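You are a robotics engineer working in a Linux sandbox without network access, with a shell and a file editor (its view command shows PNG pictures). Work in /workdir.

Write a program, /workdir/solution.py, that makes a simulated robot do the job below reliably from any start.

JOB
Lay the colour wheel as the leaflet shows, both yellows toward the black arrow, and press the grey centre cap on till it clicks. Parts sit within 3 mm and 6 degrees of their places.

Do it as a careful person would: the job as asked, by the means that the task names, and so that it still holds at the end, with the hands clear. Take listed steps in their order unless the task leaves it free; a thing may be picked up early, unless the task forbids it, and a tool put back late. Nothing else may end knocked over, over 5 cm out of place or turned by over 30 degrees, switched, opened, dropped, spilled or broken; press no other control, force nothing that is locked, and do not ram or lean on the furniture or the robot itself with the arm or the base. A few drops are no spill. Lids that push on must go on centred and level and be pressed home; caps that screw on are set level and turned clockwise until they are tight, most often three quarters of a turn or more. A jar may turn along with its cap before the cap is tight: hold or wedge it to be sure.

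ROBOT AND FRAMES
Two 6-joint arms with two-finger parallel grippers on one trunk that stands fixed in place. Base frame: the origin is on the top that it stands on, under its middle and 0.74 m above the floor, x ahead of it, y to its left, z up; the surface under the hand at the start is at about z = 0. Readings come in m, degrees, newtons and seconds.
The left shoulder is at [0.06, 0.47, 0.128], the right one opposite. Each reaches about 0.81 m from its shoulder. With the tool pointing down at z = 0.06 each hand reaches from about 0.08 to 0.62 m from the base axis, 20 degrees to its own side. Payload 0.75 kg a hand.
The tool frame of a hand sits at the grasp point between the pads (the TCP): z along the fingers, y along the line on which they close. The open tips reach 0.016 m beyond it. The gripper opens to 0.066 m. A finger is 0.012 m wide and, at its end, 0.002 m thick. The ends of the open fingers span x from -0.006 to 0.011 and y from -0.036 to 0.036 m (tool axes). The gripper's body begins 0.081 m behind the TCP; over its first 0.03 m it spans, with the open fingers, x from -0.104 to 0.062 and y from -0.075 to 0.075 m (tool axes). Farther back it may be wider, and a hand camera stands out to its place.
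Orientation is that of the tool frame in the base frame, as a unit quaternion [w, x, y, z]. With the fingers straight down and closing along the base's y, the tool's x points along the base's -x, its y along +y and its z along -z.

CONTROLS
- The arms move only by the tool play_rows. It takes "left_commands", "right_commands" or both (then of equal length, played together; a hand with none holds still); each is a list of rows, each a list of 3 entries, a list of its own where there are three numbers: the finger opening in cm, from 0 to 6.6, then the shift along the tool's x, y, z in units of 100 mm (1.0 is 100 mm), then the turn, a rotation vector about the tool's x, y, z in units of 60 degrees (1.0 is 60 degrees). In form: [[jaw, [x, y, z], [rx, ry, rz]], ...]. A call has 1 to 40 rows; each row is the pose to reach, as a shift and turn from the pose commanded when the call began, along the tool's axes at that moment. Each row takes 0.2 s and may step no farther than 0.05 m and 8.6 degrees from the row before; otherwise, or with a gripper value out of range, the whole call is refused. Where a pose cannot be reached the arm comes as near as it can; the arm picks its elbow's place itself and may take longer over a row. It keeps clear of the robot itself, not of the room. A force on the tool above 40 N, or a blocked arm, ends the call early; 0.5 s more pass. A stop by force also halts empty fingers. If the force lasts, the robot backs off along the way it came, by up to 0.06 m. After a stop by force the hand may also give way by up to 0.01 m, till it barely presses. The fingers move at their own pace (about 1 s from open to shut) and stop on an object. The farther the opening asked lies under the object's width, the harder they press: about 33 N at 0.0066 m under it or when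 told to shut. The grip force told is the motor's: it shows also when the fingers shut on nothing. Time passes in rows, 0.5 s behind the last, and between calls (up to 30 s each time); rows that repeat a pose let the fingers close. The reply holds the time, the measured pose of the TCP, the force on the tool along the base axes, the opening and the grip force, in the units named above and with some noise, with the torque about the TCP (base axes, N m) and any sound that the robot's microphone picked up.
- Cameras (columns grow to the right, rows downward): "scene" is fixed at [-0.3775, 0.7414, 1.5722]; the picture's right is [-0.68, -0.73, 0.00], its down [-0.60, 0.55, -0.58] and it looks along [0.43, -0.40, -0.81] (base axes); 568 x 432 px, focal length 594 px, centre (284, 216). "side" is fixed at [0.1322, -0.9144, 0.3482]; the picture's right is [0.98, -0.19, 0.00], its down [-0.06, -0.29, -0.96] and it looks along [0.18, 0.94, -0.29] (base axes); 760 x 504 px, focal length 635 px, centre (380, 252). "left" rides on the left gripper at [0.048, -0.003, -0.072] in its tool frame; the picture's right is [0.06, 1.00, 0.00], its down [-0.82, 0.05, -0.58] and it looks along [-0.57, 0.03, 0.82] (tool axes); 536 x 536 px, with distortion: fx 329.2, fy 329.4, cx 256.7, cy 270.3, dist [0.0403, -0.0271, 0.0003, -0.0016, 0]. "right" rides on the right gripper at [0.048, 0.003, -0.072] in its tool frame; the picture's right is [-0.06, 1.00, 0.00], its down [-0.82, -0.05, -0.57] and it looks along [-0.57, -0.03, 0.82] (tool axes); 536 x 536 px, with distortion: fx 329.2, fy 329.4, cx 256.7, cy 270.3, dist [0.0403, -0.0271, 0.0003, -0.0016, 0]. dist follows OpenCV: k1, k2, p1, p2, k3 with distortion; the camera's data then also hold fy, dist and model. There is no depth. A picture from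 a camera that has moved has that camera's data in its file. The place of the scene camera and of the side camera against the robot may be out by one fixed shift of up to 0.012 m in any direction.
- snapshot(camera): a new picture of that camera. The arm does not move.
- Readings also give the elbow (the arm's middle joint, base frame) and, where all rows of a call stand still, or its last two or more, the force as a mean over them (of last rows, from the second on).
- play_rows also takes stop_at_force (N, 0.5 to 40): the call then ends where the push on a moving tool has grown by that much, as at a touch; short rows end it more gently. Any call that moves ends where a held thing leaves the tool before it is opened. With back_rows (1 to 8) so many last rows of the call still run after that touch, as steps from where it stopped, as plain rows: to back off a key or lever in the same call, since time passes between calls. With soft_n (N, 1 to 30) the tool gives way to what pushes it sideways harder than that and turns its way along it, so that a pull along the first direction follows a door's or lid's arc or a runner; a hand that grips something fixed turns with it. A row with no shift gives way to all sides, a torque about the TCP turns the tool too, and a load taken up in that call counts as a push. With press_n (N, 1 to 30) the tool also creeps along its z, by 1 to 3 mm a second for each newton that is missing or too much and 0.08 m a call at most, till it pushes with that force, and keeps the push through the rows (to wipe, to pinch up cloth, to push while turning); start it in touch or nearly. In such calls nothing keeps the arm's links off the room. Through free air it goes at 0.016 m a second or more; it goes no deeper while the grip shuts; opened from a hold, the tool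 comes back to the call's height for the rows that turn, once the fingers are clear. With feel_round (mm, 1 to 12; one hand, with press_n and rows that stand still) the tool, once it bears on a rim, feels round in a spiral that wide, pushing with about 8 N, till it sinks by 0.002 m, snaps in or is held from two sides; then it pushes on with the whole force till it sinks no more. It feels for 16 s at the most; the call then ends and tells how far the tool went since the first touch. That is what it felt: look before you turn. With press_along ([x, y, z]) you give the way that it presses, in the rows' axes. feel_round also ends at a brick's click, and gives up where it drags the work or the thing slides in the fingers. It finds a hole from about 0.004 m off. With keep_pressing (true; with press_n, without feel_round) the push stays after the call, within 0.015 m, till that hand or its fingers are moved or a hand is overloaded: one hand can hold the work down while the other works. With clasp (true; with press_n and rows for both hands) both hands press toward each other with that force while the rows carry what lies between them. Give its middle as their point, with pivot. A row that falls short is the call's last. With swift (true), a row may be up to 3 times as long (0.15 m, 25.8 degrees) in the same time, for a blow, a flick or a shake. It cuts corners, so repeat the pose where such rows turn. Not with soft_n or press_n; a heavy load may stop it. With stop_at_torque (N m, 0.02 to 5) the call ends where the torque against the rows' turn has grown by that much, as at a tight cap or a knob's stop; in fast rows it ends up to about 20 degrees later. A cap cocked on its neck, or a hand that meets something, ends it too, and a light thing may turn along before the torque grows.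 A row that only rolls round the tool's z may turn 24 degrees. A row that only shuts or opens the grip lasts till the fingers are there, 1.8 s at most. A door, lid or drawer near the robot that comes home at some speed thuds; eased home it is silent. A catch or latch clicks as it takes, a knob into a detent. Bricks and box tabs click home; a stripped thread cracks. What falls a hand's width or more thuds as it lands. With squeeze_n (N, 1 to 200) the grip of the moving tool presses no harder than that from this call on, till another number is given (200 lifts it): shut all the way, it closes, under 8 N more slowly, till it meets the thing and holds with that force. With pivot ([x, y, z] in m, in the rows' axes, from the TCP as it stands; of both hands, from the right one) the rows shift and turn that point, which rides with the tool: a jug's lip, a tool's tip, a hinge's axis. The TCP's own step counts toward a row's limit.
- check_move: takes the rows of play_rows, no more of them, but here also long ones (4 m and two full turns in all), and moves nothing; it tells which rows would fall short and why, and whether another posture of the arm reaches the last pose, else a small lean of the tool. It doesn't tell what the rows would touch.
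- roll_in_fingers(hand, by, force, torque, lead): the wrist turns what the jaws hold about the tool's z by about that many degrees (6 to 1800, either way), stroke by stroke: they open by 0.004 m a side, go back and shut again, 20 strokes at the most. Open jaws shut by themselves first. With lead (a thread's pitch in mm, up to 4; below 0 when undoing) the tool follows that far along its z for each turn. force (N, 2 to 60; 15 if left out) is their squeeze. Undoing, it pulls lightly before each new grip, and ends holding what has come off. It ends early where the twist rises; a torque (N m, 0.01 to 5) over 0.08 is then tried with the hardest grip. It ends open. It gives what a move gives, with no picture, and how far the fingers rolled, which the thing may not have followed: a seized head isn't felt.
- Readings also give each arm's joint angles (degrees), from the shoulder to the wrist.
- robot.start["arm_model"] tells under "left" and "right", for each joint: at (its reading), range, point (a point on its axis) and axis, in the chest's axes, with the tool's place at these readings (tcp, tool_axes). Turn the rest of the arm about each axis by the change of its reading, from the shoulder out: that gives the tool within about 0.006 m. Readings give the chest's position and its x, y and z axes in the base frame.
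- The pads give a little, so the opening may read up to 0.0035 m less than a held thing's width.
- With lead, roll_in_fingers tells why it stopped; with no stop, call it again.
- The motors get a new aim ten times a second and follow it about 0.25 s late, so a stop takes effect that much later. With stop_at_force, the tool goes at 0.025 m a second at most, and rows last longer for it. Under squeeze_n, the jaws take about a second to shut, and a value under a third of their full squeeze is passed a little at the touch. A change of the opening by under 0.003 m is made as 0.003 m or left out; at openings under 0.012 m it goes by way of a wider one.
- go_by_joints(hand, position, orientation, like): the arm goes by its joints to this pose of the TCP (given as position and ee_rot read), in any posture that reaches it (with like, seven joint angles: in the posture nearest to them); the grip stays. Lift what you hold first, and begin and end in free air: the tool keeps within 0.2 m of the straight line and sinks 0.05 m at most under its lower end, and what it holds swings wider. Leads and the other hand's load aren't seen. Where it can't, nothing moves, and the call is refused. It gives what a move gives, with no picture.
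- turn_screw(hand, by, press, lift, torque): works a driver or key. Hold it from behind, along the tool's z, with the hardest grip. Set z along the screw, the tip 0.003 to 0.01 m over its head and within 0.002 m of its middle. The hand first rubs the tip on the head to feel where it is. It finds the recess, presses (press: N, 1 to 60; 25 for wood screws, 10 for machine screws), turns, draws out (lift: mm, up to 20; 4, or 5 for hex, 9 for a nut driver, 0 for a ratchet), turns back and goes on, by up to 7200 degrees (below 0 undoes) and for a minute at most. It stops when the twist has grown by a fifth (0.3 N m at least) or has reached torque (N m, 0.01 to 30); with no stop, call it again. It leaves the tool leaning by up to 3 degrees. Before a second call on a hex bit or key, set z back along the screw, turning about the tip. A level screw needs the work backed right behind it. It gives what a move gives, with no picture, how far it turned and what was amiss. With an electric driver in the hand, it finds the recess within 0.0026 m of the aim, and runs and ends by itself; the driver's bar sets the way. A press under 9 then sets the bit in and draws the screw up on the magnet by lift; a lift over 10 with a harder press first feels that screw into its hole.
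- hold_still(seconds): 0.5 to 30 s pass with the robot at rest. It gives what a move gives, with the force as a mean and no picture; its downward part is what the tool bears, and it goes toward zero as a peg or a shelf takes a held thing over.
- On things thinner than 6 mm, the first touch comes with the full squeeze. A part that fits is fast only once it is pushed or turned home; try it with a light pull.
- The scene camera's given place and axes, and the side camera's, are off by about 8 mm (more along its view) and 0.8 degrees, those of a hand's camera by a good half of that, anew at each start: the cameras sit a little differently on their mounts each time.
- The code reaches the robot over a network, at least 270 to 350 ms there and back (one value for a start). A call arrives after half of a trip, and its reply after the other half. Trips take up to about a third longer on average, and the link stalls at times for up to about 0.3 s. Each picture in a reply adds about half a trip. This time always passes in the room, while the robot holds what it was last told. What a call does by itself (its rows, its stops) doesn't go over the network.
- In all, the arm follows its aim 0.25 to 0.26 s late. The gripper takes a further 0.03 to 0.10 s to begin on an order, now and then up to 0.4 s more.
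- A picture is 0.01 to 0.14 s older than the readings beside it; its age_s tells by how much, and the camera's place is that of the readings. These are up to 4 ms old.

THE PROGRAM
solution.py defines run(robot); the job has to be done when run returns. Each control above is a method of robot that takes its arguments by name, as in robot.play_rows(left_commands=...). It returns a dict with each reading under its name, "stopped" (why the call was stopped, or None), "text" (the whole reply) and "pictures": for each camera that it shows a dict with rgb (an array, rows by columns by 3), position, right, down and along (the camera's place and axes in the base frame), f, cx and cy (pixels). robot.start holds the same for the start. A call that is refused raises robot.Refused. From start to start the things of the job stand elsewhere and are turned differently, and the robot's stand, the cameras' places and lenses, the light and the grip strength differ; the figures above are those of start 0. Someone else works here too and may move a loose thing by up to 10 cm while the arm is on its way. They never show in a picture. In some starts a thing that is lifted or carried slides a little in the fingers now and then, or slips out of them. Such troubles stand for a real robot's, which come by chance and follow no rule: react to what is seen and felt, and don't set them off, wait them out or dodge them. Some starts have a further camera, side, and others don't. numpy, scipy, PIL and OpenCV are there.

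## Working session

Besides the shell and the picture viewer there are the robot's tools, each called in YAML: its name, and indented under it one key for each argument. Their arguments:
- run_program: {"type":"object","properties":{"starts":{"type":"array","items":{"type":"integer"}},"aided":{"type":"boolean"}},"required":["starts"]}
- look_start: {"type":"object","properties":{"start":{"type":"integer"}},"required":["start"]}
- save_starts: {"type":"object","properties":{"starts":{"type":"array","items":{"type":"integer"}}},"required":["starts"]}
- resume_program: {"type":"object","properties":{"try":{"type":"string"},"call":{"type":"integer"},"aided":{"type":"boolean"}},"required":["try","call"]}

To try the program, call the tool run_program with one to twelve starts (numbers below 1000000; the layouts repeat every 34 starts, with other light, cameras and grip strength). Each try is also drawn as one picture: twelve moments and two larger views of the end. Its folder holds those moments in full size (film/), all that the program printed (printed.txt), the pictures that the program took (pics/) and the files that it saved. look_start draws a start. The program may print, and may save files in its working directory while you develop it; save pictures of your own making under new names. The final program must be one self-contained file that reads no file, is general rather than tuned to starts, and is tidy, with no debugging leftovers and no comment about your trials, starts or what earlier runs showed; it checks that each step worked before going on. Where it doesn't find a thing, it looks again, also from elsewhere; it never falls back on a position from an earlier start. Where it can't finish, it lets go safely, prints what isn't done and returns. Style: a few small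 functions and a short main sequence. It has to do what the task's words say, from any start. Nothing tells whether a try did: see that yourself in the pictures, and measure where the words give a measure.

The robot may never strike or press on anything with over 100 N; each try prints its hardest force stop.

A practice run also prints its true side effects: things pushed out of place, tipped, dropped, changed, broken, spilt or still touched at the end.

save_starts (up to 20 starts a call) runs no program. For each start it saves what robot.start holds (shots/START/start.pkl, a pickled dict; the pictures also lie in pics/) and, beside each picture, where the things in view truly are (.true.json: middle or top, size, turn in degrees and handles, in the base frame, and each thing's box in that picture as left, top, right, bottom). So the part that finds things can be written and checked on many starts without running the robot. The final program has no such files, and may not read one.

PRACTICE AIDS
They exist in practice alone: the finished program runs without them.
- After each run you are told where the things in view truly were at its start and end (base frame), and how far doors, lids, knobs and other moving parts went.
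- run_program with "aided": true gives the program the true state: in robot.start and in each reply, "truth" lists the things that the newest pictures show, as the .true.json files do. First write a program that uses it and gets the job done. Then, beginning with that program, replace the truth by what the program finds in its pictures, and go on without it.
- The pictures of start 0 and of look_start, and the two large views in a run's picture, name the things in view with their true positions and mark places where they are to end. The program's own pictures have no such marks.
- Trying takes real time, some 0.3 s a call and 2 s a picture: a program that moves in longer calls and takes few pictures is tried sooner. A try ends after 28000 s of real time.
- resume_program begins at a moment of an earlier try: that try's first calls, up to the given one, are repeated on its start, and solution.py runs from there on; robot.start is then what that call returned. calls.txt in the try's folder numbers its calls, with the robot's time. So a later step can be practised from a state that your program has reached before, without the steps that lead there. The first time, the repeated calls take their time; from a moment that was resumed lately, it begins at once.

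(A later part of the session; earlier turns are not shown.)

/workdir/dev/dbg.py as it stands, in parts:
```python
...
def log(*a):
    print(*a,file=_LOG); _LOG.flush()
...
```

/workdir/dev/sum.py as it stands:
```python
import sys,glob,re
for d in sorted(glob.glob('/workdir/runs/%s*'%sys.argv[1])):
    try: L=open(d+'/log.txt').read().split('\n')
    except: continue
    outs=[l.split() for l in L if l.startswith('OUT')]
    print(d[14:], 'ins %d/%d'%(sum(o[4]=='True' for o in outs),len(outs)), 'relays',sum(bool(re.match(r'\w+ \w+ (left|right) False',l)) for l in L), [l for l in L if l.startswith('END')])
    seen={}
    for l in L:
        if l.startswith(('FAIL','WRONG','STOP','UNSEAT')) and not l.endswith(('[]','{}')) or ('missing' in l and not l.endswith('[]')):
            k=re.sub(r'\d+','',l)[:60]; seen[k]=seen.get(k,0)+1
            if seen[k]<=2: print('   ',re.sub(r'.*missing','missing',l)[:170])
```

run_program:
  starts: [402742,462597,185247,162667,294239,72901,370087,336076]

```text
start 402742: the program ran to its end; ended at 1870 s after 846 calls; force stops 0; side effects: none; picture: runs/052_start402742/film.png
truly, at the start (base frame, m): colour wheel board middle [0.412, 0.117, 0.019], turned -88.0 degrees; yellow kite middle [0.486, 0.375, 0.014], turned -69.0 degrees; red kite middle [0.529, 0.504, 0.014], turned -136.0 degrees; blue kite middle [0.3, 0.382, 0.014], turned 95.0 degrees; orange triangle middle [0.561, -0.194, 0.014], turned 21.0 degrees; violet triangle middle [0.389, -0.12, 0.014], turned -109.0 degrees; green triangle middle [0.361, -0.307, 0.014], turned -86.0 degrees; yellow segment middle [0.195, 0.051, 0.014], turned -175.0 degrees; amber segment middle [0.217, 0.156, 0.014], turned 103.0 degrees; orange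 segment middle [0.586, -0.298, 0.014], turned 11.0 degrees; scarlet segment middle [0.266, 0.31, 0.014], turned 9.0 degrees; red segment middle [0.144, 0.249, 0.014], turned 51.0 degrees; magenta segment middle [0.269, -0.221, 0.014], turned -167.0 degrees; violet segment middle [0.347, 0.455, 0.014], turned -12.0 degrees; indigo segment middle [0.075, -0.058, 0.014], turned 173.0 degrees; blue segment middle [0.526, 0.59, 0.014], turned 166.0 degrees
truly, at the end (base frame, m): colour wheel board middle [0.411, 0.118, 0.019], turned -88.0 degrees; yellow kite middle [0.448, 0.12, 0.03], turned -88.0 degrees; red kite middle [0.395, 0.085, 0.03], turned 152.0 degrees; blue kite middle [0.392, 0.149, 0.03], turned 32.0 degrees; orange triangle middle [0.442, 0.07, 0.03], turned -148.0 degrees; violet triangle middle [0.354, 0.116, 0.03], turned 92.0 degrees; green triangle middle [0.439, 0.169, 0.03], turned -28.0 degrees; yellow segment middle [0.508, 0.121, 0.03], turned -88.0 degrees; amber segment middle [0.497, 0.073, 0.03], turned -118.0 degrees; orange segment middle [0.464, 0.036, 0.03], turned -147.0 degrees; scarlet segment middle [0.415, 0.022, 0.03], turned -178.0 degrees; red segment middle [0.367, 0.032, 0.03], turned 152.0 degrees; magenta segment middle [0.33, 0.066, 0.03], turned 121.0 degrees; violet segment middle [0.315, 0.114, 0.03], turned 92.0 degrees; indigo segment middle [0.325, 0.163, 0.03], turned 62.0 degrees; blue segment middle [0.36, 0.199, 0.03], turned 31.0 degrees
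The orange triangle needs another try: it is not where it was

start 462597: the program ran to its end; ended at 1857 s after 830 calls; force stops 0; side effects: none; picture: runs/052_start462597/film.png
truly, at the start (base frame, m): colour wheel board middle [0.39, 0.05, 0.019], turned -90.0 degrees; yellow kite middle [0.342, 0.357, 0.014], turned -72.0 degrees; red kite middle [0.462, 0.539, 0.014], turned -132.0 degrees; blue kite middle [0.52, 0.38, 0.014], turned -179.0 degrees; orange triangle middle [0.556, -0.35, 0.014], turned 64.0 degrees; violet triangle middle [0.467, -0.189, 0.014], turned -174.0 degrees; green triangle middle [0.455, -0.307, 0.014], turned -59.0 degrees; yellow segment middle [0.303, -0.164, 0.014], turned -127.0 degrees; amber segment middle [0.328, 0.496, 0.014], turned 47.0 degrees; orange segment middle [0.246, -0.366, 0.014], turned -57.0 degrees; scarlet segment middle [0.2, 0.451, 0.014], turned 51.0 degrees; red segment middle [0.167, 0.247, 0.014], turned -107.0 degrees; magenta segment middle [0.082, -0.255, 0.014], turned -38.0 degrees; violet segment middle [0.09, 0.329, 0.014], turned 123.0 degrees; indigo segment middle [0.34, -0.329, 0.014], turned -146.0 degrees; blue segment middle [0.598, 0.208, 0.014], turned 29.0 degrees
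truly, at the end (base frame, m): colour wheel board middle [0.388, 0.052, 0.019], turned -90.0 degrees; yellow kite middle [0.426, 0.052, 0.03], turned -90.0 degrees; red kite middle [0.369, 0.019, 0.03], turned 150.0 degrees; blue kite middle [0.369, 0.084, 0.03], turned 30.0 degrees; orange triangle middle [0.417, 0.002, 0.03], turned -150.0 degrees; violet triangle middle [0.33, 0.053, 0.03], turned 90.0 degrees; green triangle middle [0.417, 0.102, 0.03], turned -30.0 degrees; yellow segment middle [0.485, 0.051, 0.03], turned -90.0 degrees; amber segment middle [0.472, 0.003, 0.03], turned -120.0 degrees; orange segment middle [0.436, -0.032, 0.03], turned -150.0 degrees; scarlet segment middle [0.388, -0.045, 0.03], turned -180.0 degrees; red segment middle [0.34, -0.031, 0.03], turned 150.0 degrees; magenta segment middle [0.305, 0.004, 0.03], turned 120.0 degrees; violet segment middle [0.291, 0.052, 0.03], turned 89.0 degrees; indigo segment middle [0.304, 0.1, 0.03], turned 60.0 degrees; blue segment middle [0.339, 0.136, 0.03], turned 30.0 degrees
The blue segment needs another try: it does not go into its pocket

start 185247: the program ran to its end; ended at 1775 s after 787 calls; force stops 0; side effects: none; picture: runs/052_start185247/film.png
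truly, at the start (base frame, m): colour wheel board middle [0.414, -0.075, 0.019], turned -94.0 degrees; yellow kite middle [0.464, 0.222, 0.014], turned -66.0 degrees; red kite middle [0.124, 0.347, 0.014], turned 86.0 degrees; blue kite middle [0.06, 0.14, 0.014], turned -144.0 degrees; orange triangle middle [0.245, -0.329, 0.014], turned 100.0 degrees; violet triangle middle [0.595, -0.308, 0.014], turned 26.0 degrees; green triangle middle [0.221, -0.462, 0.014], turned 56.0 degrees; yellow segment middle [0.415, -0.548, 0.014], turned -158.0 degrees; amber segment middle [0.401, 0.118, 0.014], turned 160.0 degrees; orange segment middle [0.168, -0.208, 0.014], turned -94.0 degrees; scarlet segment middle [0.449, 0.305, 0.014], turned 170.0 degrees; red segment middle [0.296, 0.222, 0.014], turned 86.0 degrees; magenta segment middle [0.077, -0.204, 0.014], turned 64.0 degrees; violet segment middle [0.252, 0.428, 0.014], turned -42.0 degrees; indigo segment middle [0.564, -0.416, 0.014], turned -143.0 degrees; blue segment middle [0.155, -0.029, 0.014], turned -5.0 degrees
truly, at the end (base frame, m): colour wheel board middle [0.409, -0.078, 0.019], turned -94.0 degrees; yellow kite middle [0.447, -0.081, 0.03], turned -94.0 degrees; red kite middle [0.388, -0.109, 0.03], turned 146.0 degrees; blue kite middle [0.393, -0.045, 0.03], turned 26.0 degrees; orange triangle middle [0.435, -0.131, 0.03], turned -154.0 degrees; violet triangle middle [0.353, -0.072, 0.03], turned 86.0 degrees; green triangle middle [0.441, -0.031, 0.03], turned -34.0 degrees; yellow segment middle [0.505, -0.086, 0.03], turned -94.0 degrees; amber segment middle [0.489, -0.133, 0.03], turned -124.0 degrees; orange segment middle [0.451, -0.166, 0.03], turned -154.0 degrees; scarlet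 segment middle [0.402, -0.175, 0.03], turned 177.0 degrees; red segment middle [0.355, -0.158, 0.03], turned 147.0 degrees; magenta segment middle [0.323, -0.12, 0.03], turned 115.0 degrees; violet segment middle [0.313, -0.072, 0.03], turned 86.0 degrees; indigo segment middle [0.329, -0.023, 0.03], turned 56.0 degrees; blue segment middle [0.367, 0.008, 0.03], turned 26.0 degrees

start 162667: the program ran to its end; ended at 1819 s after 834 calls; force stops 0; side effects: none; picture: runs/052_start162667/film.png
truly, at the start (base frame, m): colour wheel board middle [0.38, 0.095, 0.019], turned -90.0 degrees; yellow kite middle [0.232, 0.534, 0.014], turned -93.0 degrees; red kite middle [0.524, 0.362, 0.014], turned 79.0 degrees; blue kite middle [0.258, 0.404, 0.014], turned 16.0 degrees; orange triangle middle [0.585, -0.195, 0.014], turned 168.0 degrees; violet triangle middle [0.393, -0.239, 0.014], turned -82.0 degrees; green triangle middle [0.372, -0.398, 0.014], turned 9.0 degrees; yellow segment middle [0.563, 0.059, 0.014], turned -80.0 degrees; amber segment middle [0.088, 0.286, 0.014], turned 137.0 degrees; orange segment middle [0.316, -0.267, 0.014], turned 40.0 degrees; scarlet segment middle [0.434, 0.374, 0.014], turned -76.0 degrees; red segment middle [0.551, 0.27, 0.014], turned -90.0 degrees; magenta segment middle [0.453, -0.105, 0.014], turned -97.0 degrees; violet segment middle [0.11, 0.052, 0.014], turned -18.0 degrees; indigo segment middle [0.589, -0.287, 0.014], turned -130.0 degrees; blue segment middle [0.321, 0.291, 0.014], turned -136.0 degrees
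truly, at the end (base frame, m): colour wheel board middle [0.38, 0.094, 0.019], turned -90.0 degrees; yellow kite middle [0.419, 0.094, 0.03], turned -90.0 degrees; red kite middle [0.362, 0.062, 0.03], turned 150.0 degrees; blue kite middle [0.361, 0.126, 0.03], turned 30.0 degrees; orange triangle middle [0.409, 0.045, 0.03], turned -150.0 degrees; violet triangle middle [0.322, 0.094, 0.03], turned 90.0 degrees; green triangle middle [0.41, 0.143, 0.03], turned -30.0 degrees; yellow segment middle [0.477, 0.094, 0.03], turned -90.0 degrees; amber segment middle [0.464, 0.046, 0.03], turned -120.0 degrees; orange segment middle [0.429, 0.011, 0.03], turned -150.0 degrees; scarlet segment middle [0.381, -0.003, 0.03], turned 180.0 degrees; red segment middle [0.332, 0.01, 0.03], turned 150.0 degrees; magenta segment middle [0.296, 0.047, 0.03], turned 120.0 degrees; violet segment middle [0.284, 0.094, 0.03], turned 90.0 degrees; indigo segment middle [0.297, 0.143, 0.03], turned 61.0 degrees; blue segment middle [0.332, 0.178, 0.03], turned 29.0 degrees

start 294239: the program ran to its end; ended at 1805 s after 820 calls; force stops 0; side effects: none; picture: runs/052_start294239/film.png
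truly, at the start (base frame, m): colour wheel board middle [0.414, 0.093, 0.019], turned -88.0 degrees; yellow kite middle [0.322, 0.406, 0.014], turned -102.0 degrees; red kite middle [0.421, 0.38, 0.014], turned 2.0 degrees; blue kite middle [0.178, 0.319, 0.014], turned 8.0 degrees; orange triangle middle [0.398, -0.422, 0.014], turned 170.0 degrees; violet triangle middle [0.592, -0.29, 0.014], turned 118.0 degrees; green triangle middle [0.416, -0.306, 0.014], turned -62.0 degrees; yellow segment middle [0.123, 0.097, 0.014], turned 168.0 degrees; amber segment middle [0.515, 0.433, 0.014], turned -62.0 degrees; orange segment middle [0.065, -0.146, 0.014], turned -155.0 degrees; scarlet segment middle [0.213, 0.543, 0.014], turned -162.0 degrees; red segment middle [0.19, 0.218, 0.014], turned 125.0 degrees; magenta segment middle [0.31, -0.194, 0.014], turned 90.0 degrees; violet segment middle [0.47, 0.29, 0.014], turned 158.0 degrees; indigo segment middle [0.194, -0.275, 0.014], turned -157.0 degrees; blue segment middle [0.312, 0.516, 0.014], turned -113.0 degrees
truly, at the end (base frame, m): colour wheel board middle [0.414, 0.093, 0.019], turned -88.0 degrees; yellow kite middle [0.453, 0.094, 0.03], turned -88.0 degrees; red kite middle [0.397, 0.06, 0.03], turned 151.0 degrees; blue kite middle [0.395, 0.125, 0.03], turned 32.0 degrees; orange triangle middle [0.443, 0.044, 0.03], turned -148.0 degrees; violet triangle middle [0.357, 0.09, 0.03], turned 92.0 degrees; green triangle middle [0.441, 0.144, 0.03], turned -29.0 degrees; yellow segment middle [0.511, 0.095, 0.03], turned -88.0 degrees; amber segment middle [0.5, 0.047, 0.03], turned -118.0 degrees; orange segment middle [0.465, 0.011, 0.03], turned -149.0 degrees; scarlet segment middle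 [0.417, -0.004, 0.03], turned -178.0 degrees; red segment middle [0.369, 0.008, 0.03], turned 152.0 degrees; magenta segment middle [0.332, 0.043, 0.03], turned 122.0 degrees; violet segment middle [0.318, 0.09, 0.03], turned 91.0 degrees; indigo segment middle [0.33, 0.139, 0.03], turned 62.0 degrees; blue segment middle [0.364, 0.175, 0.03], turned 31.0 degrees
The orange triangle needs another try: the fingers missed it

start 72901: the program ran to its end; ended at 1662 s after 767 calls; force stops 0; side effects: none; picture: runs/052_start72901/film.png
truly, at the start (base frame, m): colour wheel board middle [0.386, 0.072, 0.019], turned 89.0 degrees; yellow kite middle [0.603, 0.421, 0.014], turned -29.0 degrees; red kite middle [0.416, 0.347, 0.014], turned 142.0 degrees; blue kite middle [0.166, 0.244, 0.014], turned 12.0 degrees; orange triangle middle [0.535, -0.175, 0.014], turned -172.0 degrees; violet triangle middle [0.148, -0.123, 0.014], turned 20.0 degrees; green triangle middle [0.469, -0.32, 0.014], turned 77.0 degrees; yellow segment middle [0.289, -0.305, 0.014], turned 117.0 degrees; amber segment middle [0.305, 0.28, 0.014], turned -46.0 degrees; orange segment middle [0.376, -0.236, 0.014], turned -130.0 degrees; scarlet segment middle [0.238, 0.466, 0.014], turned -178.0 degrees; red segment middle [0.195, 0.084, 0.014], turned -38.0 degrees; magenta segment middle [0.266, -0.112, 0.014], turned 169.0 degrees; violet segment middle [0.377, 0.481, 0.014], turned 162.0 degrees; indigo segment middle [0.194, -0.193, 0.014], turned -2.0 degrees; blue segment middle [0.225, 0.335, 0.014], turned 173.0 degrees
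truly, at the end (base frame, m): colour wheel board middle [0.386, 0.072, 0.019], turned 89.0 degrees; yellow kite middle [0.349, 0.073, 0.03], turned 89.0 degrees; red kite middle [0.405, 0.103, 0.03], turned -31.0 degrees; blue kite middle [0.404, 0.04, 0.03], turned -151.0 degrees; orange triangle middle [0.358, 0.122, 0.03], turned 29.0 degrees; violet triangle middle [0.443, 0.071, 0.03], turned -91.0 degrees; green triangle middle [0.356, 0.023, 0.03], turned 149.0 degrees; yellow segment middle [0.289, 0.074, 0.03], turned 90.0 degrees; amber segment middle [0.303, 0.122, 0.03], turned 59.0 degrees; orange segment middle [0.339, 0.156, 0.03], turned 28.0 degrees; scarlet segment middle [0.387, 0.168, 0.03], turned -1.0 degrees; red segment middle [0.436, 0.155, 0.03], turned -31.0 degrees; magenta segment middle [0.47, 0.118, 0.03], turned -61.0 degrees; violet segment middle [0.482, 0.07, 0.03], turned -90.0 degrees; indigo segment middle [0.468, 0.022, 0.03], turned -121.0 degrees; blue segment middle [0.432, -0.013, 0.03], turned -151.0 degrees

start 370087: the program ran to its end; ended at 1807 s after 815 calls; force stops 0; side effects: none; picture: runs/052_start370087/film.png
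truly, at the start (base frame, m): colour wheel board middle [0.39, -0.1, 0.019], turned -90.0 degrees; yellow kite middle [0.118, 0.08, 0.014], turned 138.0 degrees; red kite middle [0.352, 0.196, 0.014], turned -51.0 degrees; blue kite middle [0.467, 0.136, 0.014], turned -76.0 degrees; orange triangle middle [0.562, -0.354, 0.014], turned -104.0 degrees; violet triangle middle [0.268, -0.591, 0.014], turned -164.0 degrees; green triangle middle [0.574, -0.466, 0.014], turned 175.0 degrees; yellow segment middle [0.171, -0.068, 0.014], turned 24.0 degrees; amber segment middle [0.299, 0.343, 0.014], turned -99.0 degrees; orange segment middle [0.172, -0.337, 0.014], turned -71.0 degrees; scarlet segment middle [0.48, 0.399, 0.014], turned -37.0 degrees; red segment middle [0.21, 0.018, 0.014], turned 129.0 degrees; magenta segment middle [0.254, -0.361, 0.014], turned -40.0 degrees; violet segment middle [0.519, 0.23, 0.014], turned 156.0 degrees; indigo segment middle [0.423, -0.491, 0.014], turned -98.0 degrees; blue segment middle [0.29, 0.084, 0.014], turned -18.0 degrees
truly, at the end (base frame, m): colour wheel board middle [0.394, -0.13, 0.019], turned -90.0 degrees; yellow kite middle [0.433, -0.13, 0.03], turned -90.0 degrees; red kite middle [0.376, -0.162, 0.03], turned 150.0 degrees; blue kite middle [0.376, -0.098, 0.03], turned 30.0 degrees; orange triangle middle [0.424, -0.18, 0.03], turned -150.0 degrees; violet triangle middle [0.336, -0.131, 0.03], turned 90.0 degrees; green triangle middle [0.423, -0.081, 0.03], turned -30.0 degrees; yellow segment middle [0.491, -0.129, 0.03], turned -91.0 degrees; amber segment middle [0.478, -0.178, 0.03], turned -120.0 degrees; orange segment middle [0.444, -0.214, 0.03], turned -150.0 degrees; scarlet segment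 middle [0.395, -0.227, 0.03], turned 180.0 degrees; red segment middle [0.347, -0.214, 0.03], turned 150.0 degrees; magenta segment middle [0.311, -0.179, 0.03], turned 120.0 degrees; violet segment middle [0.298, -0.13, 0.03], turned 90.0 degrees; indigo segment middle [0.31, -0.082, 0.03], turned 60.0 degrees; blue segment middle [0.346, -0.047, 0.03], turned 30.0 degrees

start 336076: the program ran to its end; ended at 1723 s after 768 calls; force stops 0; side effects: none; picture: runs/052_start336076/film.png
truly, at the start (base frame, m): colour wheel board middle [0.346, -0.012, 0.019], turned -92.0 degrees; yellow kite middle [0.374, 0.316, 0.014], turned -81.0 degrees; red kite middle [0.573, 0.337, 0.014], turned -68.0 degrees; blue kite middle [0.395, 0.196, 0.014], turned 23.0 degrees; orange triangle middle [0.525, -0.254, 0.014], turned 152.0 degrees; violet triangle middle [0.313, -0.236, 0.014], turned 8.0 degrees; green triangle middle [0.321, -0.376, 0.014], turned -122.0 degrees; yellow segment middle [0.123, -0.136, 0.014], turned 31.0 degrees; amber segment middle [0.27, 0.265, 0.014], turned 41.0 degrees; orange segment middle [0.087, -0.208, 0.014], turned -177.0 degrees; scarlet segment middle [0.034, 0.146, 0.014], turned 27.0 degrees; red segment middle [0.23, 0.413, 0.014], turned 151.0 degrees; magenta segment middle [0.28, -0.521, 0.014], turned -65.0 degrees; violet segment middle [0.019, 0.274, 0.014], turned 25.0 degrees; indigo segment middle [0.421, -0.278, 0.014], turned -168.0 degrees; blue segment middle [0.123, -0.012, 0.014], turned -123.0 degrees
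truly, at the end (base frame, m): colour wheel board middle [0.346, -0.014, 0.019], turned -91.0 degrees; yellow kite middle [0.384, -0.015, 0.03], turned -91.0 degrees; red kite middle [0.328, -0.045, 0.03], turned 149.0 degrees; blue kite middle [0.328, 0.019, 0.03], turned 29.0 degrees; orange triangle middle [0.374, -0.065, 0.03], turned -151.0 degrees; violet triangle middle [0.289, -0.011, 0.03], turned 89.0 degrees; green triangle middle [0.376, 0.035, 0.03], turned -31.0 degrees; yellow segment middle [0.443, -0.015, 0.03], turned -92.0 degrees; amber segment middle [0.429, -0.063, 0.03], turned -121.0 degrees; orange segment middle [0.393, -0.098, 0.03], turned -152.0 degrees; scarlet segment middle [0.345, -0.11, 0.03], turned 179.0 degrees; red segment middle [0.296, -0.097, 0.03], turned 149.0 degrees; magenta segment middle [0.262, -0.06, 0.03], turned 119.0 degrees; violet segment middle [0.25, -0.012, 0.03], turned 89.0 degrees; indigo segment middle [0.263, 0.036, 0.03], turned 58.0 degrees; blue segment middle [0.299, 0.071, 0.03], turned 29.0 degrees
```

```bash
cd /workdir && cat > dev/sum2.sh <<'E'
for d in runs/$1*; do echo ${d:9} snap $(grep -c snap $d/log.txt) results $(grep -c RESULT $d/log.txt) minres $(grep RESULT $d/log.txt | awk '{print $(NF-1)}' | sort -n | head -2) minheld $(grep "   held" $d/log.txt | awk '{print $NF}' | sort -n | head -2) minboard $(grep "   board" $d/log.txt | awk '{print $NF}' | sort -n | head -2); done
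E
python3 dev/sum.py 052; bash dev/sum2.sh 052; grep -B48 "^FAIL" runs/052_start462597/log.txt | grep -v "   board\|held" | cut -c1-110; grep "^solved\|^still\|^board" runs/052_start370087/log.txt | cut -c1-120
```

```text
052_start162667 ins 18/23 relays 5 ['END 1818.7 835 1007 145 241']
052_start185247 ins 18/19 relays 6 ['END 1775.0 788 977 147 241']
052_start294239 ins 18/18 relays 7 ['END 1804.5 821 996 154 242']
    FAIL orange triangle Setback('the fingers missed it') 73 ['', '']
052_start336076 ins 18/19 relays 5 ['END 1722.7 769 912 129 235']
052_start370087 ins 18/18 relays 7 ['END 1806.4 816 976 150 244']
052_start402742 ins 18/20 relays 7 ['END 1869.6 847 1043 165 241']
    FAIL orange triangle Setback('it is not where it was') 75 ['', '']
052_start462597 ins 18/22 relays 5 ['END 1856.6 831 1036 157 241']
    FAIL blue segment Setback('it does not go into its pocket') 162 ['', '']
052_start72901 ins 18/19 relays 3 ['END 1661.5 768 935 135 240']
start162667 snap 1 results 20 minres 0.84 0.85 minheld 0.74 0.76 minboard 0.57 0.58
start185247 snap 1 results 19 minres 0.82 0.84 minheld 0.73 0.73 minboard 0.57 0.59
start294239 snap 1 results 18 minres 0.85 0.85 minheld 0.75 0.76 minboard 0.49 0.54
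start336076 snap 1 results 18 minres 0.82 0.82 minheld 0.68 0.78 minboard 0.60 0.61
start370087 snap 1 results 19 minres 0.80 0.81 minheld 0.69 0.75 minboard 0.53 0.60
start402742 snap 1 results 18 minres 0.77 0.82 minheld 0.70 0.73 minboard 0.57 0.57
start462597 snap 1 results 18 minres 0.81 0.86 minheld 0.66 0.71 minboard 0.55 0.57
start72901 snap 1 results 20 minres 0.79 0.79 minheld 0.75 0.76 minboard 0.61 0.62
  try 0 corner heading -135 5
   part in seat [ 1.49 -2.62 30.4  -2.49 -4.35 -0.09]
    low [-3.51  1.15 10.98 -0.01  5.11 -0.01]
    dip [-5.24  2.34  4.29  0.37  5.24  0.09] 0
    push [-2.8   2.76  4.27  0.32  5.24  0.69]
    level [-1.    2.65  4.95  0.48  0.5  -0.21] [-0.4, -0.9, 12.3]
   part in seat [-0.39 -3.46  7.61 -1.71 -0.15 -0.33]
OUT blue segment 0 False [-0.39 -3.46  7.61 -1.71 -0.15 -0.33]
  try 1 corner heading 109 9
   part in seat [-3.92 -2.26 30.45 -4.77  7.2  -0.14]
    low [-2.08 -0.31 10.15  0.03  9.01  0.15]
    dip [-2.97 -2.54  4.03 -0.32  9.   -0.01] 0
    push [-2.4  -2.24  3.96 -0.21  9.12 -0.45]
    level [-1.79 -3.32  6.24 -0.87  0.44  0.  ] [-3.7, 2.4, 7.5]
   part in seat [-0.33 -5.04  7.93 -0.47  0.5   0.27]
OUT blue segment 1 False [-0.33 -5.04  7.93 -0.47  0.5   0.27]
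  try 2 corner heading -135 5
   part in seat [ 1.96 -3.75 28.48 -2.75 -4.38 -0.32]
    low [-2.69 -0.65  9.6  -0.13  4.91  0.14]
    dip [-4.7   1.43  4.52  0.51  5.22  0.22] 0
    push [-3.13  1.54  4.42  0.42  5.08  0.68]
    level [-0.62  1.73  4.21  0.38  0.33 -0.09] [-5.3, 4.2, 7.6]
   part in seat [-0.36 -2.31  6.16 -3.82  0.02 -0.19]
OUT blue segment 2 False [-0.36 -2.31  6.16 -3.82  0.02 -0.19]
  try 3 corner heading 109 9
   part in seat [-3.94 -2.54 31.57 -5.05  7.41  0.06]
    low [-2.08 -0.72  9.59 -0.05  8.86  0.1 ]
    dip [-3.   -1.72  3.51 -0.26  9.2  -0.02] 0
    push [-1.94 -1.23  2.89 -0.04  9.13 -0.29]
    level [-0.24 -0.5   5.95 -0.32  0.29  0.23] [-4.5, 4.8, 9.1]
   part in seat [ 0.32 -2.06  7.28 -0.54  0.56  0.16]
OUT blue segment 3 False [ 0.32 -2.06  7.28 -0.54  0.56  0.16]
FAIL blue segment Setback('it does not go into its pocket') 162 ['', '']
solved [ 2.  2.  1.  4.  2. 76. 75. 75. 76. 75. 75. 77.]
solved [1. 2. 1. 1. 0. 1. 1. 1. 1. 1. 1. 1.]
solved [2. 2. 1. 1. 2. 0. 1. 2. 1. 1. 1. 1.]
still [ 0.16 -0.26 -0.09 -0.02  0.02  0.05] 0.87
board [ 404.13 -130.54   22.      0.      0.    -89.75] leaflet [626.13 -62.54   0.     0.     0.    -2.  ] missing []
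```

run_program:
  starts: [672255,653368,4094,664352,755617,788788,376804,901234,812345,543210]

```text
start 672255: the program ran to its end; ended at 1870 s after 830 calls; force stops 0; side effects: none; picture: runs/053_start672255/film.png
truly, at the start (base frame, m): colour wheel board middle [0.43, -0.077, 0.019], turned -90.0 degrees; yellow kite middle [0.431, 0.419, 0.014], turned 114.0 degrees; red kite middle [0.496, 0.281, 0.014], turned 30.0 degrees; blue kite middle [0.445, 0.143, 0.014], turned -150.0 degrees; orange triangle middle [0.531, -0.327, 0.014], turned -113.0 degrees; violet triangle middle [0.14, -0.144, 0.014], turned -167.0 degrees; green triangle middle [0.367, -0.381, 0.014], turned 21.0 degrees; yellow segment middle [0.186, -0.222, 0.014], turned -136.0 degrees; amber segment middle [0.251, 0.353, 0.014], turned 5.0 degrees; orange segment middle [0.215, -0.426, 0.014], turned -81.0 degrees; scarlet segment middle [0.284, 0.167, 0.014], turned -10.0 degrees; red segment middle [0.195, 0.102, 0.014], turned 15.0 degrees; magenta segment middle [0.2, -0.025, 0.014], turned 143.0 degrees; violet segment middle [0.08, 0.101, 0.014], turned -92.0 degrees; indigo segment middle [0.442, -0.472, 0.014], turned 82.0 degrees; blue segment middle [0.35, 0.446, 0.014], turned -98.0 degrees
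truly, at the end (base frame, m): colour wheel board middle [0.43, -0.077, 0.019], turned -90.0 degrees; yellow kite middle [0.468, -0.077, 0.03], turned -90.0 degrees; red kite middle [0.411, -0.109, 0.03], turned 150.0 degrees; blue kite middle [0.411, -0.043, 0.03], turned 30.0 degrees; orange triangle middle [0.459, -0.127, 0.03], turned -150.0 degrees; violet triangle middle [0.372, -0.076, 0.03], turned 90.0 degrees; green triangle middle [0.459, -0.026, 0.03], turned -30.0 degrees; yellow segment middle [0.527, -0.076, 0.03], turned -90.0 degrees; amber segment middle [0.514, -0.125, 0.03], turned -120.0 degrees; orange segment middle [0.479, -0.161, 0.03], turned -150.0 degrees; scarlet segment middle [0.43, -0.173, 0.03], turned 179.0 degrees; red segment middle [0.381, -0.16, 0.03], turned 150.0 degrees; magenta segment middle [0.347, -0.125, 0.03], turned 120.0 degrees; violet segment middle [0.333, -0.077, 0.03], turned 90.0 degrees; indigo segment middle [0.347, -0.027, 0.03], turned 60.0 degrees; blue segment middle [0.382, 0.007, 0.03], turned 29.0 degrees
The red kite needs another try: the fingers missed it

start 653368: the program ran to its end; ended at 1774 s after 793 calls; force stops 0; side effects: none; picture: runs/053_start653368/film.png
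truly, at the start (base frame, m): colour wheel board middle [0.402, -0.05, 0.019], turned -86.0 degrees; yellow kite middle [0.335, 0.258, 0.014], turned -177.0 degrees; red kite middle [0.64, 0.309, 0.014], turned -85.0 degrees; blue kite middle [0.35, 0.165, 0.014], turned 95.0 degrees; orange triangle middle [0.489, -0.243, 0.014], turned 0.0 degrees; violet triangle middle [0.593, -0.335, 0.014], turned 172.0 degrees; green triangle middle [0.464, -0.478, 0.014], turned -105.0 degrees; yellow segment middle [0.329, -0.256, 0.014], turned -78.0 degrees; amber segment middle [0.527, 0.304, 0.014], turned -35.0 degrees; orange segment middle [0.344, -0.43, 0.014], turned 5.0 degrees; scarlet segment middle [0.215, 0.258, 0.014], turned 7.0 degrees; red segment middle [0.552, 0.189, 0.014], turned 162.0 degrees; magenta segment middle [0.248, -0.291, 0.014], turned -65.0 degrees; violet segment middle [0.429, 0.288, 0.014], turned -114.0 degrees; indigo segment middle [0.078, -0.091, 0.014], turned 127.0 degrees; blue segment middle [0.129, 0.143, 0.014], turned -59.0 degrees
truly, at the end (base frame, m): colour wheel board middle [0.401, -0.05, 0.019], turned -86.0 degrees; yellow kite middle [0.439, -0.047, 0.03], turned -86.0 degrees; red kite middle [0.385, -0.083, 0.03], turned 154.0 degrees; blue kite middle [0.381, -0.019, 0.03], turned 34.0 degrees; orange triangle middle [0.434, -0.097, 0.03], turned -146.0 degrees; violet triangle middle [0.344, -0.051, 0.03], turned 94.0 degrees; green triangle middle [0.427, 0.001, 0.03], turned -26.0 degrees; yellow segment middle [0.498, -0.043, 0.03], turned -84.0 degrees; amber segment middle [0.489, -0.092, 0.03], turned -116.0 degrees; orange segment middle [0.456, -0.129, 0.03], turned -146.0 degrees; scarlet segment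 middle [0.409, -0.146, 0.03], turned -177.0 degrees; red segment middle [0.359, -0.136, 0.03], turned 154.0 degrees; magenta segment middle [0.322, -0.104, 0.03], turned 124.0 degrees; violet segment middle [0.305, -0.057, 0.03], turned 94.0 degrees; indigo segment middle [0.314, -0.007, 0.03], turned 65.0 degrees; blue segment middle [0.348, 0.03, 0.03], turned 34.0 degrees

start 4094: the program ran to its end; ended at 1659 s after 748 calls; force stops 0; side effects: none; picture: runs/053_start4094/film.png
truly, at the start (base frame, m): colour wheel board middle [0.372, -0.015, 0.019], turned -85.0 degrees; yellow kite middle [0.406, 0.319, 0.014], turned 29.0 degrees; red kite middle [0.45, 0.446, 0.014], turned 44.0 degrees; blue kite middle [0.133, 0.093, 0.014], turned 1.0 degrees; orange triangle middle [0.494, -0.233, 0.014], turned -35.0 degrees; violet triangle middle [0.293, -0.229, 0.014], turned -165.0 degrees; green triangle middle [0.48, -0.455, 0.014], turned 11.0 degrees; yellow segment middle [0.547, -0.34, 0.014], turned -68.0 degrees; amber segment middle [0.236, 0.292, 0.014], turned -77.0 degrees; orange segment middle [0.17, -0.179, 0.014], turned 110.0 degrees; scarlet segment middle [0.515, 0.299, 0.014], turned -134.0 degrees; red segment middle [0.142, -0.049, 0.014], turned 105.0 degrees; magenta segment middle [0.272, -0.473, 0.014], turned 83.0 degrees; violet segment middle [0.342, 0.23, 0.014], turned 99.0 degrees; indigo segment middle [0.383, -0.331, 0.014], turned -6.0 degrees; blue segment middle [0.346, 0.505, 0.014], turned -104.0 degrees
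truly, at the end (base frame, m): colour wheel board middle [0.371, -0.017, 0.019], turned -85.0 degrees; yellow kite middle [0.408, -0.013, 0.03], turned -84.0 degrees; red kite middle [0.355, -0.051, 0.03], turned 155.0 degrees; blue kite middle [0.35, 0.014, 0.03], turned 35.0 degrees; orange triangle middle [0.405, -0.064, 0.03], turned -145.0 degrees; violet triangle middle [0.313, -0.022, 0.03], turned 95.0 degrees; green triangle middle [0.395, 0.035, 0.03], turned -25.0 degrees; yellow segment middle [0.467, -0.007, 0.03], turned -84.0 degrees; amber segment middle [0.458, -0.056, 0.03], turned -115.0 degrees; orange segment middle [0.426, -0.095, 0.03], turned -145.0 degrees; scarlet segment middle [0.38, -0.113, 0.03], turned -174.0 degrees; red segment middle [0.33, -0.104, 0.03], turned 156.0 degrees; magenta segment middle [0.292, -0.073, 0.03], turned 125.0 degrees; violet segment middle [0.274, -0.026, 0.03], turned 95.0 degrees; indigo segment middle [0.283, 0.024, 0.03], turned 66.0 degrees; blue segment middle [0.315, 0.062, 0.03], turned 36.0 degrees

start 664352: the program ran to its end; ended at 1681 s after 754 calls; force stops 0; side effects: none; picture: runs/053_start664352/film.png
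truly, at the start (base frame, m): colour wheel board middle [0.376, -0.088, 0.019], turned -96.0 degrees; yellow kite middle [0.088, 0.261, 0.014], turned -2.0 degrees; red kite middle [0.401, 0.269, 0.014], turned -108.0 degrees; blue kite middle [0.534, 0.249, 0.014], turned 58.0 degrees; orange triangle middle [0.524, -0.415, 0.014], turned 77.0 degrees; violet triangle middle [0.269, -0.366, 0.014], turned -19.0 degrees; green triangle middle [0.315, -0.461, 0.014], turned 2.0 degrees; yellow segment middle [0.427, -0.298, 0.014], turned 177.0 degrees; amber segment middle [0.238, 0.172, 0.014], turned 83.0 degrees; orange segment middle [0.138, -0.241, 0.014], turned -9.0 degrees; scarlet segment middle [0.102, -0.037, 0.014], turned -59.0 degrees; red segment middle [0.417, 0.118, 0.014], turned 159.0 degrees; magenta segment middle [0.149, -0.358, 0.014], turned 135.0 degrees; violet segment middle [0.322, 0.188, 0.014], turned -85.0 degrees; indigo segment middle [0.35, -0.567, 0.014], turned 130.0 degrees; blue segment middle [0.243, 0.398, 0.014], turned -132.0 degrees
truly, at the end (base frame, m): colour wheel board middle [0.374, -0.09, 0.019], turned -97.0 degrees; yellow kite middle [0.412, -0.095, 0.03], turned -97.0 degrees; red kite middle [0.351, -0.12, 0.03], turned 143.0 degrees; blue kite middle [0.359, -0.056, 0.03], turned 23.0 degrees; orange triangle middle [0.397, -0.144, 0.03], turned -157.0 degrees; violet triangle middle [0.317, -0.083, 0.03], turned 83.0 degrees; green triangle middle [0.409, -0.044, 0.03], turned -37.0 degrees; yellow segment middle [0.47, -0.101, 0.03], turned -97.0 degrees; amber segment middle [0.451, -0.148, 0.03], turned -127.0 degrees; orange segment middle [0.412, -0.179, 0.03], turned -157.0 degrees; scarlet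 segment middle [0.363, -0.186, 0.03], turned 174.0 degrees; red segment middle [0.316, -0.167, 0.03], turned 143.0 degrees; magenta segment middle [0.285, -0.129, 0.03], turned 114.0 degrees; violet segment middle [0.278, -0.079, 0.03], turned 83.0 degrees; indigo segment middle [0.296, -0.033, 0.03], turned 53.0 degrees; blue segment middle [0.336, -0.002, 0.03], turned 23.0 degrees

start 755617: the program ran to its end; ended at 1709 s after 770 calls; force stops 0; side effects: none; picture: runs/053_start755617/film.png
truly, at the start (base frame, m): colour wheel board middle [0.385, 0.12, 0.019], turned -90.0 degrees; yellow kite middle [0.383, 0.32, 0.014], turned -93.0 degrees; red kite middle [0.447, 0.563, 0.014], turned -6.0 degrees; blue kite middle [0.231, 0.533, 0.014], turned -21.0 degrees; orange triangle middle [0.456, -0.079, 0.014], turned -170.0 degrees; violet triangle middle [0.163, 0.062, 0.014], turned 129.0 degrees; green triangle middle [0.271, -0.14, 0.014], turned 69.0 degrees; yellow segment middle [0.413, -0.246, 0.014], turned 11.0 degrees; amber segment middle [0.178, 0.208, 0.014], turned 127.0 degrees; orange segment middle [0.627, -0.235, 0.014], turned 175.0 degrees; scarlet segment middle [0.438, 0.459, 0.014], turned -5.0 degrees; red segment middle [0.216, 0.433, 0.014], turned 151.0 degrees; magenta segment middle [0.281, -0.268, 0.014], turned 37.0 degrees; violet segment middle [0.235, 0.315, 0.014], turned 78.0 degrees; indigo segment middle [0.518, -0.188, 0.014], turned 73.0 degrees; blue segment middle [0.581, 0.419, 0.014], turned -44.0 degrees
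truly, at the end (base frame, m): colour wheel board middle [0.384, 0.122, 0.019], turned -90.0 degrees; yellow kite middle [0.423, 0.122, 0.03], turned -90.0 degrees; red kite middle [0.366, 0.089, 0.03], turned 149.0 degrees; blue kite middle [0.365, 0.154, 0.03], turned 30.0 degrees; orange triangle middle [0.413, 0.071, 0.03], turned -150.0 degrees; violet triangle middle [0.327, 0.121, 0.03], turned 90.0 degrees; green triangle middle [0.414, 0.172, 0.03], turned -30.0 degrees; yellow segment middle [0.481, 0.121, 0.03], turned -90.0 degrees; amber segment middle [0.468, 0.073, 0.03], turned -120.0 degrees; orange segment middle [0.433, 0.038, 0.03], turned -151.0 degrees; scarlet segment middle [0.385, 0.025, 0.03], turned 179.0 degrees; red segment middle [0.336, 0.038, 0.03], turned 149.0 degrees; magenta segment middle [0.301, 0.074, 0.03], turned 121.0 degrees; violet segment middle [0.288, 0.122, 0.03], turned 90.0 degrees; indigo segment middle [0.301, 0.17, 0.03], turned 60.0 degrees; blue segment middle [0.336, 0.205, 0.03], turned 30.0 degrees

start 788788: the program ran to its end; ended at 1755 s after 778 calls; force stops 0; side effects: none; picture: runs/053_start788788/film.png
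truly, at the start (base frame, m): colour wheel board middle [0.34, 0.05, 0.019], turned -90.0 degrees; yellow kite middle [0.581, 0.319, 0.014], turned -151.0 degrees; red kite middle [0.387, 0.416, 0.014], turned 31.0 degrees; blue kite middle [0.47, 0.248, 0.014], turned 164.0 degrees; orange triangle middle [0.512, -0.256, 0.014], turned 46.0 degrees; violet triangle middle [0.369, -0.162, 0.014], turned -94.0 degrees; green triangle middle [0.38, -0.284, 0.014], turned 145.0 degrees; yellow segment middle [0.232, -0.177, 0.014], turned -102.0 degrees; amber segment middle [0.045, 0.208, 0.014], turned 114.0 degrees; orange segment middle [0.255, -0.303, 0.014], turned -99.0 degrees; scarlet segment middle [0.265, 0.433, 0.014], turned -24.0 degrees; red segment middle [0.235, 0.282, 0.014], turned -152.0 degrees; magenta segment middle [0.108, 0.023, 0.014], turned 54.0 degrees; violet segment middle [0.253, 0.569, 0.014], turned -64.0 degrees; indigo segment middle [0.328, -0.415, 0.014], turned -44.0 degrees; blue segment middle [0.113, 0.096, 0.014], turned 7.0 degrees
truly, at the end (base frame, m): colour wheel board middle [0.338, 0.053, 0.019], turned -90.0 degrees; yellow kite middle [0.376, 0.053, 0.03], turned -90.0 degrees; red kite middle [0.319, 0.02, 0.03], turned 150.0 degrees; blue kite middle [0.319, 0.085, 0.03], turned 30.0 degrees; orange triangle middle [0.367, 0.003, 0.03], turned -150.0 degrees; violet triangle middle [0.281, 0.054, 0.03], turned 90.0 degrees; green triangle middle [0.366, 0.103, 0.03], turned -30.0 degrees; yellow segment middle [0.434, 0.054, 0.03], turned -90.0 degrees; amber segment middle [0.422, 0.005, 0.03], turned -120.0 degrees; orange segment middle [0.387, -0.03, 0.03], turned -150.0 degrees; scarlet segment middle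 [0.339, -0.043, 0.03], turned -180.0 degrees; red segment middle [0.29, -0.032, 0.03], turned 150.0 degrees; magenta segment middle [0.254, 0.003, 0.03], turned 120.0 degrees; violet segment middle [0.241, 0.053, 0.03], turned 91.0 degrees; indigo segment middle [0.253, 0.101, 0.03], turned 60.0 degrees; blue segment middle [0.289, 0.136, 0.03], turned 30.0 degrees
The yellow segment needs another try: it is not where it was

start 376804: the program ran to its end; ended at 1731 s after 780 calls; force stops 0; side effects: none; picture: runs/053_start376804/film.png
truly, at the start (base frame, m): colour wheel board middle [0.39, -0.1, 0.019], turned -90.0 degrees; yellow kite middle [0.113, 0.03, 0.014], turned -19.0 degrees; red kite middle [0.18, 0.304, 0.014], turned -108.0 degrees; blue kite middle [0.478, 0.104, 0.014], turned -144.0 degrees; orange triangle middle [0.507, -0.307, 0.014], turned 174.0 degrees; violet triangle middle [0.329, -0.353, 0.014], turned 59.0 degrees; green triangle middle [0.35, -0.518, 0.014], turned 139.0 degrees; yellow segment middle [0.184, -0.074, 0.014], turned -99.0 degrees; amber segment middle [0.336, 0.109, 0.014], turned -64.0 degrees; orange segment middle [0.237, -0.553, 0.014], turned 27.0 degrees; scarlet segment middle [0.392, 0.272, 0.014], turned -163.0 degrees; red segment middle [0.204, 0.056, 0.014], turned 118.0 degrees; magenta segment middle [0.6, -0.388, 0.014], turned -166.0 degrees; violet segment middle [0.349, 0.201, 0.014], turned 94.0 degrees; indigo segment middle [0.077, -0.245, 0.014], turned -162.0 degrees; blue segment middle [0.48, 0.237, 0.014], turned 153.0 degrees
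truly, at the end (base frame, m): colour wheel board middle [0.388, -0.102, 0.019], turned -90.0 degrees; yellow kite middle [0.426, -0.102, 0.03], turned -90.0 degrees; red kite middle [0.369, -0.133, 0.03], turned 150.0 degrees; blue kite middle [0.37, -0.069, 0.03], turned 30.0 degrees; orange triangle middle [0.417, -0.152, 0.03], turned -150.0 degrees; violet triangle middle [0.331, -0.1, 0.03], turned 90.0 degrees; green triangle middle [0.417, -0.051, 0.03], turned -30.0 degrees; yellow segment middle [0.485, -0.101, 0.03], turned -90.0 degrees; amber segment middle [0.471, -0.15, 0.03], turned -120.0 degrees; orange segment middle [0.436, -0.186, 0.03], turned -150.0 degrees; scarlet segment middle [0.388, -0.198, 0.03], turned 180.0 degrees; red segment middle [0.339, -0.185, 0.03], turned 149.0 degrees; magenta segment middle [0.304, -0.15, 0.03], turned 120.0 degrees; violet segment middle [0.292, -0.101, 0.03], turned 90.0 degrees; indigo segment middle [0.304, -0.053, 0.03], turned 60.0 degrees; blue segment middle [0.34, -0.019, 0.03], turned 30.0 degrees

start 901234: the program ran to its end; ended at 1759 s after 781 calls; force stops 0; side effects: none; picture: runs/053_start901234/film.png
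truly, at the start (base frame, m): colour wheel board middle [0.391, -0.003, 0.019], turned -90.0 degrees; yellow kite middle [0.277, 0.352, 0.014], turned 174.0 degrees; red kite middle [0.619, 0.341, 0.014], turned -36.0 degrees; blue kite middle [0.485, 0.277, 0.014], turned -56.0 degrees; orange triangle middle [0.5, -0.242, 0.014], turned -120.0 degrees; violet triangle middle [0.39, -0.219, 0.014], turned -97.0 degrees; green triangle middle [0.378, -0.37, 0.014], turned -83.0 degrees; yellow segment middle [0.167, 0.042, 0.014], turned -63.0 degrees; amber segment middle [0.322, 0.494, 0.014], turned -140.0 degrees; orange segment middle [0.276, -0.29, 0.014], turned 165.0 degrees; scarlet segment middle [0.39, 0.349, 0.014], turned -133.0 degrees; red segment middle [0.378, 0.252, 0.014], turned -29.0 degrees; magenta segment middle [0.102, -0.213, 0.014], turned 52.0 degrees; violet segment middle [0.177, 0.326, 0.014], turned -27.0 degrees; indigo segment middle [0.515, -0.401, 0.014], turned -52.0 degrees; blue segment middle [0.552, 0.449, 0.014], turned 53.0 degrees
truly, at the end (base frame, m): colour wheel board middle [0.387, -0.006, 0.019], turned -91.0 degrees; yellow kite middle [0.425, -0.006, 0.03], turned -91.0 degrees; red kite middle [0.368, -0.038, 0.03], turned 149.0 degrees; blue kite middle [0.368, 0.027, 0.03], turned 29.0 degrees; orange triangle middle [0.415, -0.056, 0.03], turned -151.0 degrees; violet triangle middle [0.33, -0.003, 0.03], turned 89.0 degrees; green triangle middle [0.416, 0.044, 0.03], turned -31.0 degrees; yellow segment middle [0.484, -0.007, 0.03], turned -91.0 degrees; amber segment middle [0.469, -0.055, 0.03], turned -121.0 degrees; orange segment middle [0.434, -0.09, 0.03], turned -151.0 degrees; scarlet segment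 middle [0.385, -0.102, 0.03], turned 179.0 degrees; red segment middle [0.336, -0.088, 0.03], turned 149.0 degrees; magenta segment middle [0.302, -0.052, 0.03], turned 119.0 degrees; violet segment middle [0.29, -0.004, 0.03], turned 89.0 degrees; indigo segment middle [0.304, 0.044, 0.03], turned 58.0 degrees; blue segment middle [0.339, 0.079, 0.03], turned 29.0 degrees
The amber segment needs another try: the fingers missed it

start 812345: the program ran to its end; ended at 1720 s after 756 calls; force stops 0; side effects: none; picture: runs/053_start812345/film.png
truly, at the start (base frame, m): colour wheel board middle [0.28, 0.003, 0.019], turned 86.0 degrees; yellow kite middle [0.39, 0.361, 0.014], turned -14.0 degrees; red kite middle [0.248, 0.486, 0.014], turned 67.0 degrees; blue kite middle [0.612, 0.259, 0.014], turned 61.0 degrees; orange triangle middle [0.486, -0.144, 0.014], turned -60.0 degrees; violet triangle middle [0.538, -0.351, 0.014], turned -95.0 degrees; green triangle middle [0.369, -0.32, 0.014], turned -81.0 degrees; yellow segment middle [0.373, -0.198, 0.014], turned 74.0 degrees; amber segment middle [0.227, 0.218, 0.014], turned -52.0 degrees; orange segment middle [0.106, -0.32, 0.014], turned 76.0 degrees; scarlet segment middle [0.267, 0.357, 0.014], turned 48.0 degrees; red segment middle [0.369, 0.444, 0.014], turned -161.0 degrees; magenta segment middle [0.273, -0.254, 0.014], turned 37.0 degrees; violet segment middle [0.373, 0.209, 0.014], turned -156.0 degrees; indigo segment middle [0.236, -0.338, 0.014], turned -142.0 degrees; blue segment middle [0.507, 0.029, 0.014], turned -158.0 degrees
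truly, at the end (base frame, m): colour wheel board middle [0.279, 0.002, 0.019], turned 87.0 degrees; yellow kite middle [0.242, 0.005, 0.03], turned 87.0 degrees; red kite middle [0.299, 0.034, 0.03], turned -33.0 degrees; blue kite middle [0.296, -0.031, 0.03], turned -153.0 degrees; orange triangle middle [0.253, 0.054, 0.03], turned 27.0 degrees; violet triangle middle [0.336, -0.002, 0.03], turned -93.0 degrees; green triangle middle [0.247, -0.045, 0.03], turned 147.0 degrees; yellow segment middle [0.182, 0.009, 0.03], turned 87.0 degrees; amber segment middle [0.199, 0.056, 0.03], turned 57.0 degrees; orange segment middle [0.236, 0.089, 0.03], turned 25.0 degrees; scarlet segment middle [0.284, 0.1, 0.03], turned -3.0 degrees; red segment middle [0.332, 0.083, 0.03], turned -33.0 degrees; magenta segment middle [0.365, 0.046, 0.03], turned -63.0 degrees; violet segment middle [0.376, -0.004, 0.03], turned -94.0 degrees; indigo segment middle [0.359, -0.051, 0.03], turned -124.0 degrees; blue segment middle [0.323, -0.084, 0.03], turned -153.0 degrees
The yellow segment needs another try: the fingers missed it

start 543210: the program ran to its end; ended at 1696 s after 752 calls; force stops 0; side effects: none; picture: runs/053_start543210/film.png
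truly, at the start (base frame, m): colour wheel board middle [0.376, -0.088, 0.019], turned -96.0 degrees; yellow kite middle [0.088, 0.261, 0.014], turned -2.0 degrees; red kite middle [0.401, 0.269, 0.014], turned -108.0 degrees; blue kite middle [0.534, 0.249, 0.014], turned 58.0 degrees; orange triangle middle [0.524, -0.415, 0.014], turned 77.0 degrees; violet triangle middle [0.269, -0.366, 0.014], turned -19.0 degrees; green triangle middle [0.315, -0.461, 0.014], turned 2.0 degrees; yellow segment middle [0.427, -0.298, 0.014], turned 177.0 degrees; amber segment middle [0.238, 0.172, 0.014], turned 83.0 degrees; orange segment middle [0.138, -0.241, 0.014], turned -9.0 degrees; scarlet segment middle [0.102, -0.037, 0.014], turned -59.0 degrees; red segment middle [0.417, 0.118, 0.014], turned 159.0 degrees; magenta segment middle [0.149, -0.358, 0.014], turned 135.0 degrees; violet segment middle [0.322, 0.188, 0.014], turned -85.0 degrees; indigo segment middle [0.35, -0.567, 0.014], turned 130.0 degrees; blue segment middle [0.243, 0.398, 0.014], turned -132.0 degrees
truly, at the end (base frame, m): colour wheel board middle [0.375, -0.088, 0.019], turned -97.0 degrees; yellow kite middle [0.413, -0.092, 0.03], turned -97.0 degrees; red kite middle [0.352, -0.118, 0.03], turned 143.0 degrees; blue kite middle [0.36, -0.054, 0.03], turned 23.0 degrees; orange triangle middle [0.398, -0.141, 0.03], turned -157.0 degrees; violet triangle middle [0.317, -0.082, 0.03], turned 83.0 degrees; green triangle middle [0.409, -0.042, 0.03], turned -37.0 degrees; yellow segment middle [0.471, -0.099, 0.03], turned -97.0 degrees; amber segment middle [0.452, -0.146, 0.03], turned -126.0 degrees; orange segment middle [0.413, -0.176, 0.03], turned -157.0 degrees; scarlet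 segment middle [0.364, -0.184, 0.03], turned 174.0 degrees; red segment middle [0.317, -0.165, 0.03], turned 143.0 degrees; magenta segment middle [0.286, -0.127, 0.03], turned 114.0 degrees; violet segment middle [0.279, -0.077, 0.03], turned 84.0 degrees; indigo segment middle [0.297, -0.03, 0.03], turned 53.0 degrees; blue segment middle [0.337, 0.001, 0.03], turned 23.0 degrees
```

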